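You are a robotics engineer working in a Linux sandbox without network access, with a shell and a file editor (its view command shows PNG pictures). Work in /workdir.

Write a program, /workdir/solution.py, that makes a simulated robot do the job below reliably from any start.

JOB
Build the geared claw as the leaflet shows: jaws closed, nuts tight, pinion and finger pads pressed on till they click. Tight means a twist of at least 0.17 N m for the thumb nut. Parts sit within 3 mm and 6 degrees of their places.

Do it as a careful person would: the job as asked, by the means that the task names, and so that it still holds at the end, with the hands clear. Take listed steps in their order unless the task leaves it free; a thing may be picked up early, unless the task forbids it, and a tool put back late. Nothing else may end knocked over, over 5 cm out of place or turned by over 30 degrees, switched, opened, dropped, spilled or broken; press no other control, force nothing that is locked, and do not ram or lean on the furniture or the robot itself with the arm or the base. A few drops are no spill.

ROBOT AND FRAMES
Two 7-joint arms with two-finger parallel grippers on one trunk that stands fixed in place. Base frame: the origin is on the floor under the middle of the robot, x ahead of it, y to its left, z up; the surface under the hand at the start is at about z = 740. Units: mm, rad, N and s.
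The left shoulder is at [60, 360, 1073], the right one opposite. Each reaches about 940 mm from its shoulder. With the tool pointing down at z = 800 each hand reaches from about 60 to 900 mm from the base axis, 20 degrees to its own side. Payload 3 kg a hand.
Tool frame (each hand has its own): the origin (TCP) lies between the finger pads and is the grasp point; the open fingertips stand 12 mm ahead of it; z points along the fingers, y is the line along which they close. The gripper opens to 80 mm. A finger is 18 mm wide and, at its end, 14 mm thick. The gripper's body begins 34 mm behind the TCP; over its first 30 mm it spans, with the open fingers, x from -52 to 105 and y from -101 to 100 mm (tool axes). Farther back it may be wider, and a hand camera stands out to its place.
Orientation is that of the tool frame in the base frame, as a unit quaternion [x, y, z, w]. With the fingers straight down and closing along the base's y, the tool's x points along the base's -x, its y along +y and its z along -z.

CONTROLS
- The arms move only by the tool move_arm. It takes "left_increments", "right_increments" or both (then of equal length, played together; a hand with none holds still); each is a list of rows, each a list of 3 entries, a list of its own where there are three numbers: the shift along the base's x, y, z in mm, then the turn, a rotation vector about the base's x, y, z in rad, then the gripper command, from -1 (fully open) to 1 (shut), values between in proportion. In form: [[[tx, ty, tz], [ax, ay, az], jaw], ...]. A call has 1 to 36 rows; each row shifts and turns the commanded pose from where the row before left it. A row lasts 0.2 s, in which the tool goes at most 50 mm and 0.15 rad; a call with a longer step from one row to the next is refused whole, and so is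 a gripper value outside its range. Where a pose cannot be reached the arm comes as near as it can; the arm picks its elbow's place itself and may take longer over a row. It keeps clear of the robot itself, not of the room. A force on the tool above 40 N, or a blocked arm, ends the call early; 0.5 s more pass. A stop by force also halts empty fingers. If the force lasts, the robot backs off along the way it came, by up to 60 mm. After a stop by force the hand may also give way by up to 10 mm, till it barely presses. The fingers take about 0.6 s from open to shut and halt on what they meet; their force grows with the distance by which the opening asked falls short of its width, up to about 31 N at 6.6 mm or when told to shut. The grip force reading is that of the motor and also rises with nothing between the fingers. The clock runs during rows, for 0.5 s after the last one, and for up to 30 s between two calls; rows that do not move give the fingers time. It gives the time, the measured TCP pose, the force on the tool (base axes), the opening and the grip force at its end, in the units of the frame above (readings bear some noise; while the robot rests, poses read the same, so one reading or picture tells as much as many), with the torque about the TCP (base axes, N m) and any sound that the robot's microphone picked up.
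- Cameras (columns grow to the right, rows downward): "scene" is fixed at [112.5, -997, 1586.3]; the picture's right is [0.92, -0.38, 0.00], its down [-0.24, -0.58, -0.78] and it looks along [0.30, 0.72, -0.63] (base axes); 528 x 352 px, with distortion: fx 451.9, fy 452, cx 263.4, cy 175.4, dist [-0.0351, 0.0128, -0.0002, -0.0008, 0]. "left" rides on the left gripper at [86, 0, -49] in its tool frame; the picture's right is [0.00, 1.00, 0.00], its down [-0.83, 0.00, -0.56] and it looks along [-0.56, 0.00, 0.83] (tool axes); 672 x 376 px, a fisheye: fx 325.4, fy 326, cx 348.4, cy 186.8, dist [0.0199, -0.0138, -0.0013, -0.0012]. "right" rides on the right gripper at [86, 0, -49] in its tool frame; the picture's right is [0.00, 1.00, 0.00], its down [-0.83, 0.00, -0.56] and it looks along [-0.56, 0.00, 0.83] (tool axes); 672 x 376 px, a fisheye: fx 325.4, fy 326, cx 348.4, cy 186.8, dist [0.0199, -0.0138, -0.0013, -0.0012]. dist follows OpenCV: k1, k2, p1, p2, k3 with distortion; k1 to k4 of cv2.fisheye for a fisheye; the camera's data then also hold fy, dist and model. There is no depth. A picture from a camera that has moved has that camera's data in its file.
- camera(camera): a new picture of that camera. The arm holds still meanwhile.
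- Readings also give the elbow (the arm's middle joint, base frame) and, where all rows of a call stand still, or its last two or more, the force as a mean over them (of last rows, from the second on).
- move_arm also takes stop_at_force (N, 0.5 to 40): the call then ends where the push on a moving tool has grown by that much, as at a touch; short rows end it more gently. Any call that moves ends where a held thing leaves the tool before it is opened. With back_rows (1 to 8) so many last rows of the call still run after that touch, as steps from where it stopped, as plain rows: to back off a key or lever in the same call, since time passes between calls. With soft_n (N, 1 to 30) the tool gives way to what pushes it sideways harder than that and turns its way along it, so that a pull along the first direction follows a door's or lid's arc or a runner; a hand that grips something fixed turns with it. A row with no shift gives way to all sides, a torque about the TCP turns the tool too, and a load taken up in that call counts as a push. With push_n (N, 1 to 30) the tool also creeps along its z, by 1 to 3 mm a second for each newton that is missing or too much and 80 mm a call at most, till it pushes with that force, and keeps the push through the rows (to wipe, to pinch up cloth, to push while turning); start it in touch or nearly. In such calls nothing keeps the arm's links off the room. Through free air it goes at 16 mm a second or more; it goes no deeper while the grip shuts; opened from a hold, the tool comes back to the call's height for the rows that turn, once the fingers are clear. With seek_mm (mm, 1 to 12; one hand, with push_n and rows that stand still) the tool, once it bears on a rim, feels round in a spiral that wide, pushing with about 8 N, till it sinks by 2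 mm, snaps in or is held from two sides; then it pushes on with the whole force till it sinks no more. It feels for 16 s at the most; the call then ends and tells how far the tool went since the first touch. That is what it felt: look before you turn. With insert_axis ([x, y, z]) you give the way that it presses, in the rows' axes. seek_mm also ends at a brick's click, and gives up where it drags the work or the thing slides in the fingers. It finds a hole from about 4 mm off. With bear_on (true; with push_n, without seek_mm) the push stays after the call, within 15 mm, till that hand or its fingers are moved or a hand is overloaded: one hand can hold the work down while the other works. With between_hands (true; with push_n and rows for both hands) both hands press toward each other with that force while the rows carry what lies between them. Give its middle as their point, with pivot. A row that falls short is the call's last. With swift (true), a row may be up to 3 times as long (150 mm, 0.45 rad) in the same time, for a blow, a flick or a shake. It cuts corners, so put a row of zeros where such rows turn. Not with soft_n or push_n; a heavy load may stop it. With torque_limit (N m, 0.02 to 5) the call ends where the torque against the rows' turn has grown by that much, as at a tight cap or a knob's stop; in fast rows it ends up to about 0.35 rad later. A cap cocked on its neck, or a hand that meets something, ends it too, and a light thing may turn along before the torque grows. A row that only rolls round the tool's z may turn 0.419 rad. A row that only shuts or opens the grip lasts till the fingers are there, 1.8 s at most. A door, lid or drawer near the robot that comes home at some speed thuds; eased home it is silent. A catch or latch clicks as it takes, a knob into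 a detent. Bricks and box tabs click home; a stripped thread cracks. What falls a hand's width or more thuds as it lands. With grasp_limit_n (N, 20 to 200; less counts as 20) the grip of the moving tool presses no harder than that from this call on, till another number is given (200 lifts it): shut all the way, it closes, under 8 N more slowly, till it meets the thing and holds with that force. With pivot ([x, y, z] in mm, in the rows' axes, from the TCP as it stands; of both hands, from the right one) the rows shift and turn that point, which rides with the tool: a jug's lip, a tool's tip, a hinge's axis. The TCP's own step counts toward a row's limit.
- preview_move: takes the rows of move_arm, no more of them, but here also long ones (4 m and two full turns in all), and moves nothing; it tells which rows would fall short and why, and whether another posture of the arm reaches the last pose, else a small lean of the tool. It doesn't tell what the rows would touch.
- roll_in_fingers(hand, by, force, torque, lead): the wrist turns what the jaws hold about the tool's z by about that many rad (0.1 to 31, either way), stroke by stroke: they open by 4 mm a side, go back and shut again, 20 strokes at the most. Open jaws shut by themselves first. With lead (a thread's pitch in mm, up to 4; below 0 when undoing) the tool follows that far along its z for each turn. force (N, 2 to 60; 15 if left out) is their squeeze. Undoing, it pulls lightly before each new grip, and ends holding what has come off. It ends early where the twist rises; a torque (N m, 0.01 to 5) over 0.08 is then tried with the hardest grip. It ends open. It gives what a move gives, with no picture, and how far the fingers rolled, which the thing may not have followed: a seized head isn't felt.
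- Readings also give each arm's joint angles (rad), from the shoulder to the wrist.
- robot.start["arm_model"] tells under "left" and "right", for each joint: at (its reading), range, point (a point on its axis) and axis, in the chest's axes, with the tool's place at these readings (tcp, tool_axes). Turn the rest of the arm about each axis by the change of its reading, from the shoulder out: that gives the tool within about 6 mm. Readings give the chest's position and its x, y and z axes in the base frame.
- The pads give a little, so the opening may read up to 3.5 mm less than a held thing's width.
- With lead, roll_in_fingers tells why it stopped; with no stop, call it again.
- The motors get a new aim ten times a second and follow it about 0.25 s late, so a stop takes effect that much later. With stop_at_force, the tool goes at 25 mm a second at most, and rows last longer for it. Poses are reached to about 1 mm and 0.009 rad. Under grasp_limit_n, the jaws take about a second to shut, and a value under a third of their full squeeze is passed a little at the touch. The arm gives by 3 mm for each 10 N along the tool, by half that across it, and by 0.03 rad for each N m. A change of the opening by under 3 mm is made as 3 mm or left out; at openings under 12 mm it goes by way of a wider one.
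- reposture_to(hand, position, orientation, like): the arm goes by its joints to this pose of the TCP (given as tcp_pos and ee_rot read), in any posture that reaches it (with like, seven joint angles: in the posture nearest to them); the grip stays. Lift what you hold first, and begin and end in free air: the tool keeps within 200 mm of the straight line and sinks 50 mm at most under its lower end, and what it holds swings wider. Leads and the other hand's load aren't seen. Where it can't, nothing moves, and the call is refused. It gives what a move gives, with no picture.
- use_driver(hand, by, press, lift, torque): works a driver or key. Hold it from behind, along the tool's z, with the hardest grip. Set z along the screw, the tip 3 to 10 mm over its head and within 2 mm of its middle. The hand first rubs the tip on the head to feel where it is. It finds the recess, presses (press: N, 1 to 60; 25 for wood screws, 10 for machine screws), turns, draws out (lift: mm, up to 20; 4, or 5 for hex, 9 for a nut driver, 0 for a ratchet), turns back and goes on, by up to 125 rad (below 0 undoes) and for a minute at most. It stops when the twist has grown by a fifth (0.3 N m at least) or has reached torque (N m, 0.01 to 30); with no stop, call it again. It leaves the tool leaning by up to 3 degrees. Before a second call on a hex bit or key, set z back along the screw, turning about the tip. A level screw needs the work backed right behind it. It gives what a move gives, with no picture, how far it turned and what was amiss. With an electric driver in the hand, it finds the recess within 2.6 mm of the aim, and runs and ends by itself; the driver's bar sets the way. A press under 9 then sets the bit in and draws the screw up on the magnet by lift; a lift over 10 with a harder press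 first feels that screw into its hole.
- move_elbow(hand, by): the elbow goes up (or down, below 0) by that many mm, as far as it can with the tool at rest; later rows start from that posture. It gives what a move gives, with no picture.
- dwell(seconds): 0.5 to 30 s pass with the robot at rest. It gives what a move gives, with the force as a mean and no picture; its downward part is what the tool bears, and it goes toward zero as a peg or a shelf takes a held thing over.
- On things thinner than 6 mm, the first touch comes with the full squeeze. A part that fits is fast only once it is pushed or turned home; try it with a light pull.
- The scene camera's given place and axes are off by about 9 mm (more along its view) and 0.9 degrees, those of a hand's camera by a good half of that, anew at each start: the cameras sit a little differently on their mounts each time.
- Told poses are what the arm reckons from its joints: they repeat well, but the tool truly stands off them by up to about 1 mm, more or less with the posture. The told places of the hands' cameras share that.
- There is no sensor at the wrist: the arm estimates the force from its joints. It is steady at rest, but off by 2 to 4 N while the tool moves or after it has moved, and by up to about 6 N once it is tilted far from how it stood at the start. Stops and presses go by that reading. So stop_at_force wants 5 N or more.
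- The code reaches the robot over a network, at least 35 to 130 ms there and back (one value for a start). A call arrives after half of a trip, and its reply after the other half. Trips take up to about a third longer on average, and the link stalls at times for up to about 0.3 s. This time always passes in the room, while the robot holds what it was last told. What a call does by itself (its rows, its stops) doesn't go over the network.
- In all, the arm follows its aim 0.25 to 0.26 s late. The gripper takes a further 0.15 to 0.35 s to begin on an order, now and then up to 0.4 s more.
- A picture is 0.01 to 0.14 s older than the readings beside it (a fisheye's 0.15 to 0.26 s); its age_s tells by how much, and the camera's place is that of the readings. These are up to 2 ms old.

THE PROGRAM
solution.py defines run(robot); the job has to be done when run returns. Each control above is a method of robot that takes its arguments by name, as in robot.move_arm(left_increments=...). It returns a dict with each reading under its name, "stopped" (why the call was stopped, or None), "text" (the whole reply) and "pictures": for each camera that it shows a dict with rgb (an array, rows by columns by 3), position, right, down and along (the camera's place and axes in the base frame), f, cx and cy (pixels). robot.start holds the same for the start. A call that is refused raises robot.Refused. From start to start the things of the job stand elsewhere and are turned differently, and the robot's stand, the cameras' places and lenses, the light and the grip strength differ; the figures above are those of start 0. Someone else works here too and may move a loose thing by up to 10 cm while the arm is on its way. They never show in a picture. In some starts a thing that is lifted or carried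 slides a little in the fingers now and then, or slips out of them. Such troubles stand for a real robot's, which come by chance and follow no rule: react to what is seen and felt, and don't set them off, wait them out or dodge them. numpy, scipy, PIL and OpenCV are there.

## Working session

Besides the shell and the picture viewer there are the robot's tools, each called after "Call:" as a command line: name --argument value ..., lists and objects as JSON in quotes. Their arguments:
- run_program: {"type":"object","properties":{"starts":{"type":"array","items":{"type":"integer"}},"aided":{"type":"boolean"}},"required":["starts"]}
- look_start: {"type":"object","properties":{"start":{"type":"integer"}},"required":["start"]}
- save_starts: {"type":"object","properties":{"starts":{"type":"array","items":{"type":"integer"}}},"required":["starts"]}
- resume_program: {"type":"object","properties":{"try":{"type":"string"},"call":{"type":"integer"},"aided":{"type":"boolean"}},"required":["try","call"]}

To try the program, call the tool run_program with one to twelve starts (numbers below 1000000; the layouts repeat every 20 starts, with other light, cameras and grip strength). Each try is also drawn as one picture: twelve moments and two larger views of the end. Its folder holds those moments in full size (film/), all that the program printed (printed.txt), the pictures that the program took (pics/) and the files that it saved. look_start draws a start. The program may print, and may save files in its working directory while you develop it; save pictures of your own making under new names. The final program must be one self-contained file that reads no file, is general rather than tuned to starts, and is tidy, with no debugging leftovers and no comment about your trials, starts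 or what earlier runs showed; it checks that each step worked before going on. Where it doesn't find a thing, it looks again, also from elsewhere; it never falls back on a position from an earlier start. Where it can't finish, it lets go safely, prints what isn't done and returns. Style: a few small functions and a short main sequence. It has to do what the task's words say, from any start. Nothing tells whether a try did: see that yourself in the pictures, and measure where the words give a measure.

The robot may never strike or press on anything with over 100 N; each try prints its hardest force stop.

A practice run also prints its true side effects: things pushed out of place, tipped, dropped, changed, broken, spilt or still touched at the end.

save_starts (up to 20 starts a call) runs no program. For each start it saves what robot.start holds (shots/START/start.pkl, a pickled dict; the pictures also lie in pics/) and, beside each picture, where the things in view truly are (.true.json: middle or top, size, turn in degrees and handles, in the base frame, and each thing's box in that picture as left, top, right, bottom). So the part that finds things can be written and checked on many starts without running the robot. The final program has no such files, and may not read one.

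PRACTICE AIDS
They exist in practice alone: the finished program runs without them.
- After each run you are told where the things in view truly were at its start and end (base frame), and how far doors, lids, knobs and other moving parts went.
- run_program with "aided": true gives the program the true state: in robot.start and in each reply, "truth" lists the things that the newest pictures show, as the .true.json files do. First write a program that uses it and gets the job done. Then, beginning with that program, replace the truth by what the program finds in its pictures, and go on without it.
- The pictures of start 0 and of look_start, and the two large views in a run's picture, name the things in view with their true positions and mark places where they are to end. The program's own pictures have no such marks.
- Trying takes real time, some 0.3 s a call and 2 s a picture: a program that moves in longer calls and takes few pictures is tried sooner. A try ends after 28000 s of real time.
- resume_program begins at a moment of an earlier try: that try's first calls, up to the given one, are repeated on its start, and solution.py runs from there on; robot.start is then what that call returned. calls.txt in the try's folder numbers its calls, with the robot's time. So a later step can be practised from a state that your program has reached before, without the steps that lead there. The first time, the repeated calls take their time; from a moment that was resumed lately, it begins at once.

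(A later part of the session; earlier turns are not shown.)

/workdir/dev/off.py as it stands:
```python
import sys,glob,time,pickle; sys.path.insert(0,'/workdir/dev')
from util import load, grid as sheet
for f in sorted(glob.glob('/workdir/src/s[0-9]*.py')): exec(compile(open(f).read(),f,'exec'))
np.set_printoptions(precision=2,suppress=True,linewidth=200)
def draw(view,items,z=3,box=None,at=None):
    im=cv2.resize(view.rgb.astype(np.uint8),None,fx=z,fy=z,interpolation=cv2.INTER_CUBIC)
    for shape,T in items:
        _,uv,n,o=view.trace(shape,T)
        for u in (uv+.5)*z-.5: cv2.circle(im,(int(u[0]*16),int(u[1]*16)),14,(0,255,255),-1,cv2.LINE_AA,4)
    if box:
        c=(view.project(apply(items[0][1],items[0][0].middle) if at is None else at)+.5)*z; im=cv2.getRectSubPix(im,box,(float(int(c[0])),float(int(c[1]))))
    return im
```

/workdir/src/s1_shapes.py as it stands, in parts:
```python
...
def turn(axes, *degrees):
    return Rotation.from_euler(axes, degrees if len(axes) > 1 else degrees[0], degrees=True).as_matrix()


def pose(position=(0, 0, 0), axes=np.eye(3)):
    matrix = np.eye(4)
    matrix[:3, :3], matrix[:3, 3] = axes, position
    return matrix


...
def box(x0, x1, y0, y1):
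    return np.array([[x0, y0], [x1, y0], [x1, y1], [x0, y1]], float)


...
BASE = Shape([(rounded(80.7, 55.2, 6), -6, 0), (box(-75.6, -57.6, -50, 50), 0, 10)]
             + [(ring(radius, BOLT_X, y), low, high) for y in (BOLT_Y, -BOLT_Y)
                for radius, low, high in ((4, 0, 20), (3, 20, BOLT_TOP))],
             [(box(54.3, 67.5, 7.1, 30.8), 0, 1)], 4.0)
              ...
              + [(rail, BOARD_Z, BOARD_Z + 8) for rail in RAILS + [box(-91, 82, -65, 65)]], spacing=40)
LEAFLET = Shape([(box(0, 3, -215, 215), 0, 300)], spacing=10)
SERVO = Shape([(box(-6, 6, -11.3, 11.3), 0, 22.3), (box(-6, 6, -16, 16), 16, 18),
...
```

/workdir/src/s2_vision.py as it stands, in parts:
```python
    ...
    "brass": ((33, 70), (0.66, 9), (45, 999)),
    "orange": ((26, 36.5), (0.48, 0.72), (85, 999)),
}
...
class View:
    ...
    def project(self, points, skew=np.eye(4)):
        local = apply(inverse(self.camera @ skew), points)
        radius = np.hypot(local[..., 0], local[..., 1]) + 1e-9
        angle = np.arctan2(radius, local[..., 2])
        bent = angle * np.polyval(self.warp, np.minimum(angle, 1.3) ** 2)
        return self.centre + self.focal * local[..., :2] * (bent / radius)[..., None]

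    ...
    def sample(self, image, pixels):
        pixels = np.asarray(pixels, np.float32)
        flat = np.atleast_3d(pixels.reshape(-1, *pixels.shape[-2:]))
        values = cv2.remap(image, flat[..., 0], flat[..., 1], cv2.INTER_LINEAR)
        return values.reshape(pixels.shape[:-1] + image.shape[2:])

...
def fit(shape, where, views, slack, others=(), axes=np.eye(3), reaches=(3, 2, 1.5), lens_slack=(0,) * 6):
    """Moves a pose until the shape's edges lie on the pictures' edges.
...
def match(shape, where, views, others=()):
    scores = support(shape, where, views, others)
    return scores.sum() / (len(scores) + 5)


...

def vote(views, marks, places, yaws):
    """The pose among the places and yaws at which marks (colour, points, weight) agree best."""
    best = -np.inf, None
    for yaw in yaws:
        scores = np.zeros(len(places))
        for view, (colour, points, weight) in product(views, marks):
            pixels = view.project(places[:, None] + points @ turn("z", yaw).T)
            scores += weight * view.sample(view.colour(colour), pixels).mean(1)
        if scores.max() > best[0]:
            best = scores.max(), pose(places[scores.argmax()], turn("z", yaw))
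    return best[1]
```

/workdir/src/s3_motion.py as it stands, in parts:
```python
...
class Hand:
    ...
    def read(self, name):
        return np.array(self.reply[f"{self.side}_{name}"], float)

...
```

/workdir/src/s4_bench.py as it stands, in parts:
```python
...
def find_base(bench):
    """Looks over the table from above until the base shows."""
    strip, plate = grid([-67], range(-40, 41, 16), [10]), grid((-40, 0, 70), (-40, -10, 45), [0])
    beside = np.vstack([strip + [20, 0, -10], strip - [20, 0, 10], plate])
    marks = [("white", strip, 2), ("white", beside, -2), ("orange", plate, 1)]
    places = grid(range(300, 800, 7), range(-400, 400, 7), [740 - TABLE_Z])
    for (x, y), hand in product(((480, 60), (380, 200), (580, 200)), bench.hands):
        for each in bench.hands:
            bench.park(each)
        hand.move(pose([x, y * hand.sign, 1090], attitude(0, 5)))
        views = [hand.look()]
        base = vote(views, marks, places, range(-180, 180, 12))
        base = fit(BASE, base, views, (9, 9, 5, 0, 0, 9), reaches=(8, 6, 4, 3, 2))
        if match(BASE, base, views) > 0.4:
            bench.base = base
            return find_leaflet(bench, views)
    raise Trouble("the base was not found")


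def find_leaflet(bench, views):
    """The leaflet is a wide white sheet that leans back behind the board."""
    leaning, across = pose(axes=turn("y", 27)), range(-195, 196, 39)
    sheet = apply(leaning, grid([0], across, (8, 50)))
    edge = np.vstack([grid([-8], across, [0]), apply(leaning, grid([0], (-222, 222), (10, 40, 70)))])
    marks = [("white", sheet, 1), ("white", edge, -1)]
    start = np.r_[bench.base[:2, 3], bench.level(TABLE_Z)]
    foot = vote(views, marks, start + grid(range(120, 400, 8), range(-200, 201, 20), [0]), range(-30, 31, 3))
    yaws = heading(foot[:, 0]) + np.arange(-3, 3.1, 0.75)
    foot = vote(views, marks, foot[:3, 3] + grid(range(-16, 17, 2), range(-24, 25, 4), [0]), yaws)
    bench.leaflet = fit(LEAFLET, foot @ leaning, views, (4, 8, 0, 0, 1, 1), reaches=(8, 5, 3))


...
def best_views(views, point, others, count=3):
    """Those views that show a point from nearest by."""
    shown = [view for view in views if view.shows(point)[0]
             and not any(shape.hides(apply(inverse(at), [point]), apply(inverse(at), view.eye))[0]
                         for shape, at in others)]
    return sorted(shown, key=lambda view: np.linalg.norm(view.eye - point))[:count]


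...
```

View /workdir/v/a.png

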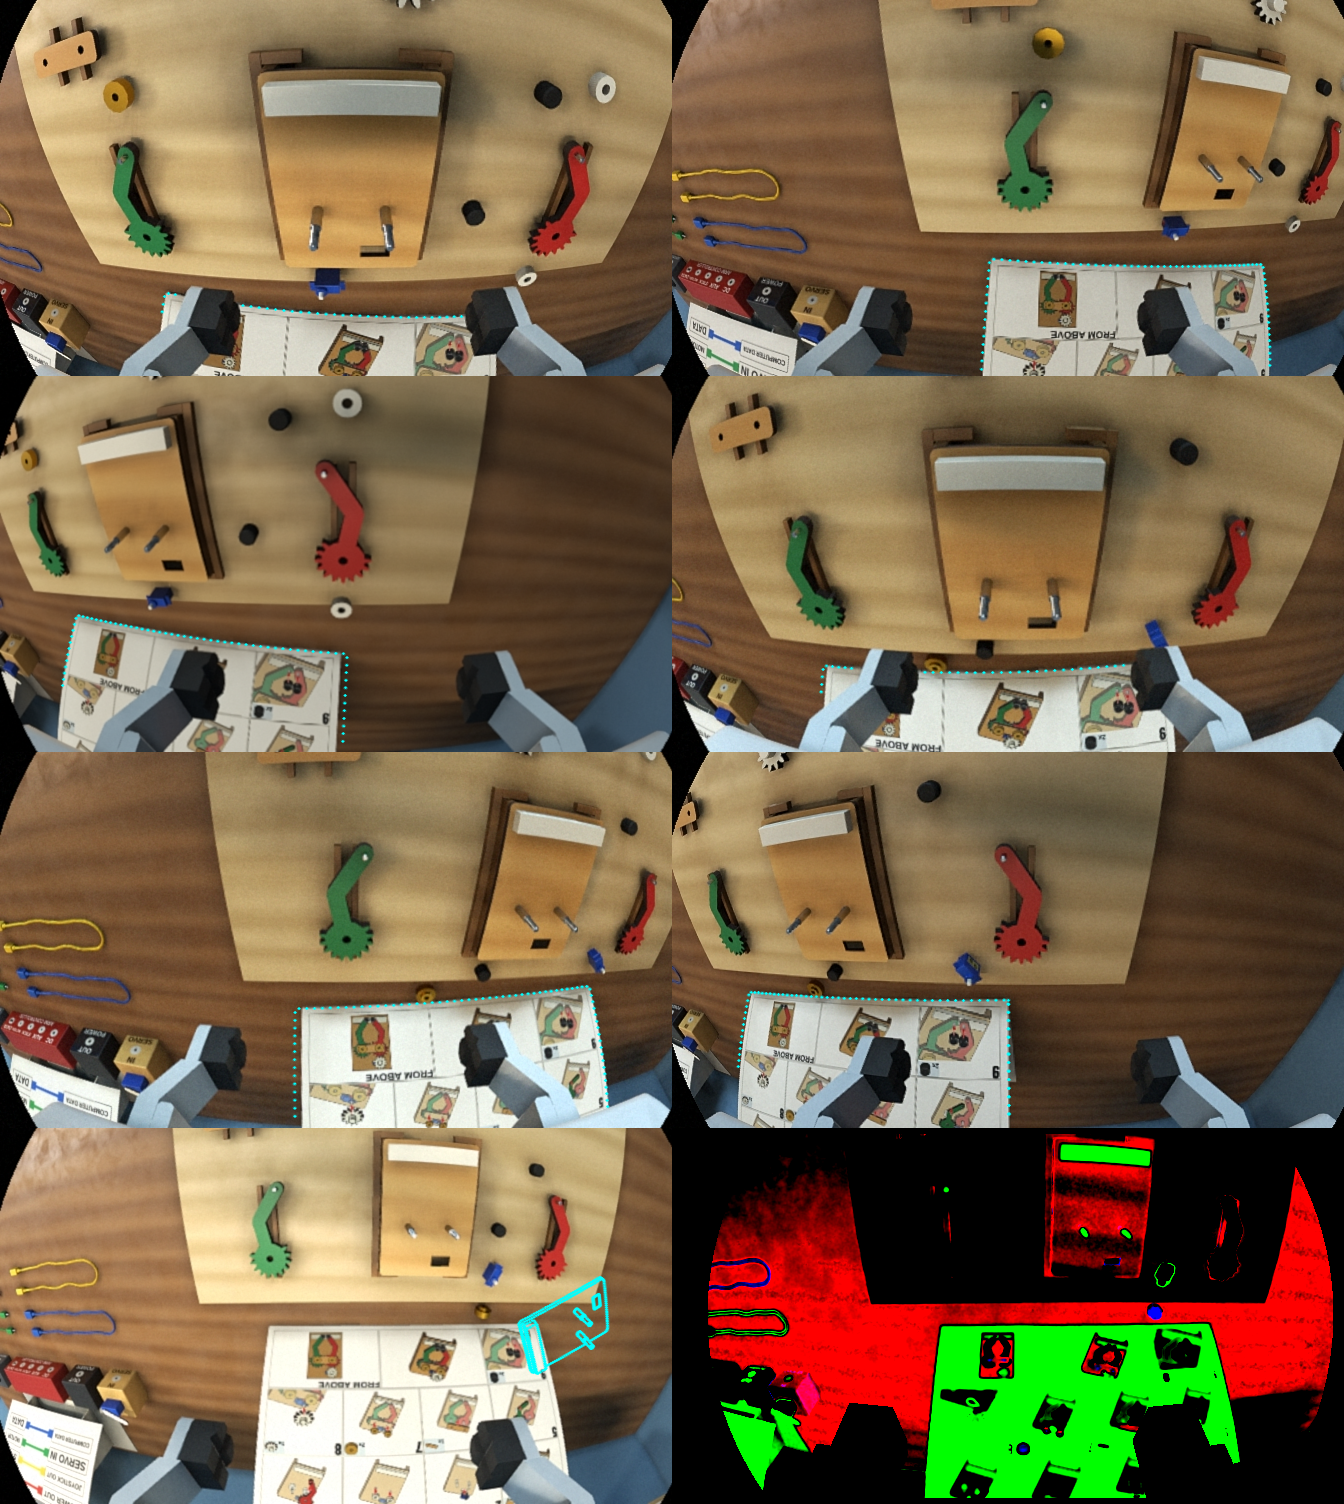

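```bash
cd /workdir/src; python3 - <<'E'
s=open('s2_vision.py').read()
a=s.index("def vote(")
s=s[:a]+'''def vote(views, marks, places, yaws):
    """For each yaw the place where marks (colour, points, weight) agree best; the best pose first."""
    ranked = []
    for yaw in yaws:
        scores = np.zeros(len(places))
        for view, (colour, points, weight) in product(views, marks):
            pixels = view.project(places[:, None] + points @ turn("z", yaw).T)
            scores += weight * view.sample(view.colour(colour), pixels).mean(1)
        ranked.append((scores.max(), pose(places[scores.argmax()], turn("z", yaw))))
    return [where for _, where in sorted(ranked, key=lambda entry: -entry[0])]
'''
s=s.replace('"orange": ((26, 36.5), (0.48, 0.72), (85, 999))','"orange": ((29.5, 41), (0.49, 0.72), (85, 999))')
open('s2_vision.py','w').write(s)
s=open('s1_shapes.py').read()
s=s.replace("box(0, 3, -215, 215)","box(0, 3, -210, 210)")
open('s1_shapes.py','w').write(s)
s=open('s4_bench.py').read()
s=s.replace('''        base = vote(views, marks, places, range(-180, 180, 12))
        base = fit(BASE, base, views, (9, 9, 5, 0, 0, 9), reaches=(8, 6, 4, 3, 2))
        if match(BASE, base, views) > 0.4:
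            bench.base = base
            return find_leaflet(bench, views)
''','''        for base in vote(views, marks, places, range(-180, 180, 12))[:10]:
            base = fit(BASE, base, views, (9, 9, 5, 0, 0, 9), reaches=(8, 6, 4, 3, 2))
            if match(BASE, base, views) > 0.55:
                bench.base = base
                return find_leaflet(bench, views)
''').replace("range(-30, 31, 3))","range(-30, 31, 3))[0]").replace("[0]), yaws)","[0]), yaws)[0]").replace("((480, 60), (380, 200), (580, 200))","((460, 60), (360, 200), (580, 200))").replace("(-222, 222)","(-218, 218)")
open('s4_bench.py','w').write(s)
E
cd /workdir; export OMP_NUM_THREADS=1 OPENBLAS_NUM_THREADS=1; timeout 560 python3 /tmp/a.py 22 23 24 30 31 38 > /tmp/o1 2>&1 & timeout 560 python3 /tmp/a.py 25 28 29 34 39 >/tmp/o2 2>&1; wait; cat /tmp/o1 /tmp/o2
```

```text
22 base [ 1.52  0.91 -4.17] -0.0 0.79 leaf [-23.74   4.74  -5.31] 0.0 1.5
  leaf [-20.68   4.91  -1.38] -0.7 30.4 8.5
    ser:0.57 bri:0.72 red:0.57 spa:0.79 gre:0.62 spa:0.73 pin:0.55 thu:0.43 fin:0.72 thu:0.76 fin:0.73 | false [('pin', -0.07), ('pin', -0.01), ('spa', -0.48)] 56
23 base [ 2.71  0.1  -3.45] 0.1 0.69 leaf [-21.42   1.48  -4.37] -0.0 1.6
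  leaf [-18.32  -0.28  -1.01] -0.0 31.6 5.5
    ser:0.58 bri:0.70 red:0.62 spa:0.88 gre:0.61 spa:0.76 pin:0.60 thu:0.35 fin:0.74 thu:0.65!!3mm,t43>42 fin:0.69 | false [('bri', -0.16), ('spa', -0.12)] 64
24 base [ 3.1   3.24 -2.92] 0.2 0.78 leaf [-21.26   5.91  -4.44] 0.2 1.7
  leaf [-20.01   2.57  -1.02] -0.2 31.0 5.5
    ser:0.55 bri:0.70 red:0.63 spa:0.82 gre:0.60 spa:0.82 pin:0.57 thu:0.83 fin:0.75 thu:0.60 fin:0.72 | false [('pin', -0.14), ('pin', 0.19)] 55
30 base [  5.28  -2.09 -11.5 ] -0.1 0.77 leaf [-19.3   -4.01 -12.4 ] -0.1 1.6
  leaf [-20.2   -2.12  -0.47] -0.1 30.8 4.9
    ser:0.50 bri:0.71 red:0.63 spa:0.81 gre:0.57 spa:0.80 pin:0.61 thu:0.76 fin:0.77 thu:0.69 fin:0.71 | false [('ser', 0.2), ('ser', 0.42), ('spa', 0.0)] 49
31 base [-4.39 -4.36  2.56] 0.0 0.73 leaf [-27.89  -4.89   0.64] 0.3 1.7
  leaf [-21.29  -2.33  -0.19] 1.0 30.0 4.8
    ser:0.55 bri:0.50 red:0.56 spa:0.55!!4mm,t90>72 gre:0.45 spa:0.78 pin:0.37 thu:0.71 fin:0.67 thu:0.78 fin:0.70 | false [('gre', 0.13), ('pin', 0.19), ('pin', -0.01), ('pin', 0.16), ('pin', -0.02), ('pin', -0.01), ('pin', 0.18), ('pin', 0.03), ('pin', 0.14), ('pin', -1.7), ('pin', 0.11), ('spa', -0.03)] 160
38 base [-4.48  3.46  5.57] -0.0 0.77 leaf [-28.43  -1.66   3.63] 0.2 1.4
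  leaf [-19.56  -4.57  -1.34] 1.3 29.6 4.9
    ser:0.56 bri:0.68 red:0.66 spa:0.80 gre:0.61 spa:0.81 pin:0.56 thu:0.53 fin:0.75 thu:0.74 fin:0.77 | false [] 34
25 base [ 1.76 -8.7   1.24] -0.2 0.71 leaf [-18.82  -3.27   0.1 ] -0.2 1.6
  leaf [-20.17   6.29  -1.25] -1.3 29.3 8.5
    ser:0.59 bri:0.62 red:0.60 spa:0.83 gre:0.58 spa:0.84 pin:0.54 thu:0.71 fin:0.82 thu:0.75 fin:0.74 | false [('spa', 0.13)] 44
28 base [-1.55 -1.67 -5.73] -0.7 0.77 leaf [-26.56  -1.59  -7.25] -1.0 1.4
  leaf [-19.83   3.85  -1.61] -1.5 29.9 5.0
    ser:0.64 bri:0.70 red:0.62 spa:0.80!!0mm,t180>0 gre:0.63 spa:0.79 pin:0.60 thu:0.79 fin:0.82 thu:0.77 fin:0.77 | false [('spa', -0.35)] 40
29 base [-1.89  2.43  2.02] 0.2 0.79 leaf [-26.33   2.94   0.64] 0.4 1.8
  leaf [-19.69   1.69  -1.04] 0.0 31.0 6.3
    ser:0.54 bri:0.71 red:0.59 spa:0.85 gre:0.58 spa:0.79 pin:0.58 thu:0.75 fin:0.70 thu:0.47!!6mm,t90>90 fin:0.73 | false [('spa', -0.42)] 57
34 base [6.22 0.45 5.07] -0.0 0.77 leaf [-21.69 -55.2    3.85] 0.3 2.3
  leaf [-19.67   3.3   -0.75] -0.3 31.0 7.1
    ser:0.47 bri:0.71 red:0.61 spa:0.82 gre:0.62 spa:0.63!!3mm,t55>46 pin:0.57 thu:0.63 fin:0.66 thu:0.78 fin:0.76 | false [('spa', -0.11)] 59
39 base [-2.67 -0.12 -8.49] -0.2 0.75 leaf [-27.39  -4.58  -9.24] -0.0 1.8
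  leaf [-19.75  -3.15  -1.01] 0.8 30.4 5.0
    ser:0.57 bri:0.71 red:0.62 spa:0.86 gre:0.61 spa:0.79 pin:0.54 thu:0.42 fin:0.67 thu:0.76 fin:0.75 | false [('spa', -1.01)] 50
```

```bash
cd /workdir/src; python3 - <<'E'
s=open('s4_bench.py').read()
s=s.replace('''    bench.leaflet = fit(LEAFLET, foot @ leaning, views, (4, 8, 0, 0, 1, 1), reaches=(8, 5, 3))''','''    bench.leaflet = foot @ leaning''')
s=s.replace('''    return sorted(shown, key=lambda view: np.linalg.norm(view.eye - point))[:count]''','''    shown.sort(key=lambda view: np.linalg.norm(view.eye - point))
    alike = [view for view in shown if view.lens is shown[0].lens]
    return (alike if len(alike) > 2 else shown)[:count]''').replace('''"""Those views that show a point from nearest by."""''','''"""The views that show a point from nearest by, of one camera if possible."""''')
open('s4_bench.py','w').write(s)
E
cd /workdir; export OMP_NUM_THREADS=1 OPENBLAS_NUM_THREADS=1; python3 -m cProfile -s tottime /tmp/a.py 31 | cut -c1-250 | head -24
```

```text
31 base [-4.39 -4.36  2.56] 0.0 0.73 leaf [-33.29  -2.65   0.6 ] 0.2 1.4
  leaf [-30.02   0.89  -0.31] 0.2 27.0 4.7
    ser:0.65 bri:0.54 red:0.64 spa:0.55!!8mm,t90>48 gre:0.59 spa:0.79 pin:0.55 thu:0.77 fin:0.77 thu:0.78 fin:0.76 | false [('spa', 0.19)] 47
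         3489543 function calls (3473335 primitive calls) in 47.633 seconds

   Ordered by: internal time

   ncalls  tottime  percall  cumtime  percall filename:lineno(function)
     1764   25.559    0.014   25.559    0.014 {matchTemplate}
    72925    3.325    0.000    3.325    0.000 {method 'reduce' of 'numpy.ufunc' objects}
     1356    1.798    0.001    3.624    0.003 s2_vision.py:87(colour)
    18519    1.779    0.000    3.772    0.000 s2_vision.py:55(project)
    10138    1.469    0.000    5.444    0.001 s1_shapes.py:139(hides)
    51278    1.146    0.000    1.168    0.000 s1_shapes.py:33(apply)
    23097    0.682    0.000    0.682    0.000 {built-in method numpy._core._multiarray_umath.c_einsum}
    10251    0.676    0.000    1.419    0.000 numeric.py:1556(cross)
    24884    0.648    0.000    0.880    0.000 _polynomial_impl.py:711(polyval)
     8702    0.621    0.000    0.621    0.000 {remap}
      184    0.554    0.003    0.554    0.003 {GaussianBlur}
     1764    0.441    0.000    0.441    0.000 {warpAffine}
        5    0.363    0.073    3.387    0.677 s2_vision.py:277(vote)
      151    0.314    0.002    0.316    0.002 _shape_base_impl.py:676(dstack)
    38249    0.309    0.000    0.689    0.000 s1_shapes.py:37(inverse)
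    25994    0.309    0.000    0.842    0.000 _linalg.py:2623(norm)
```

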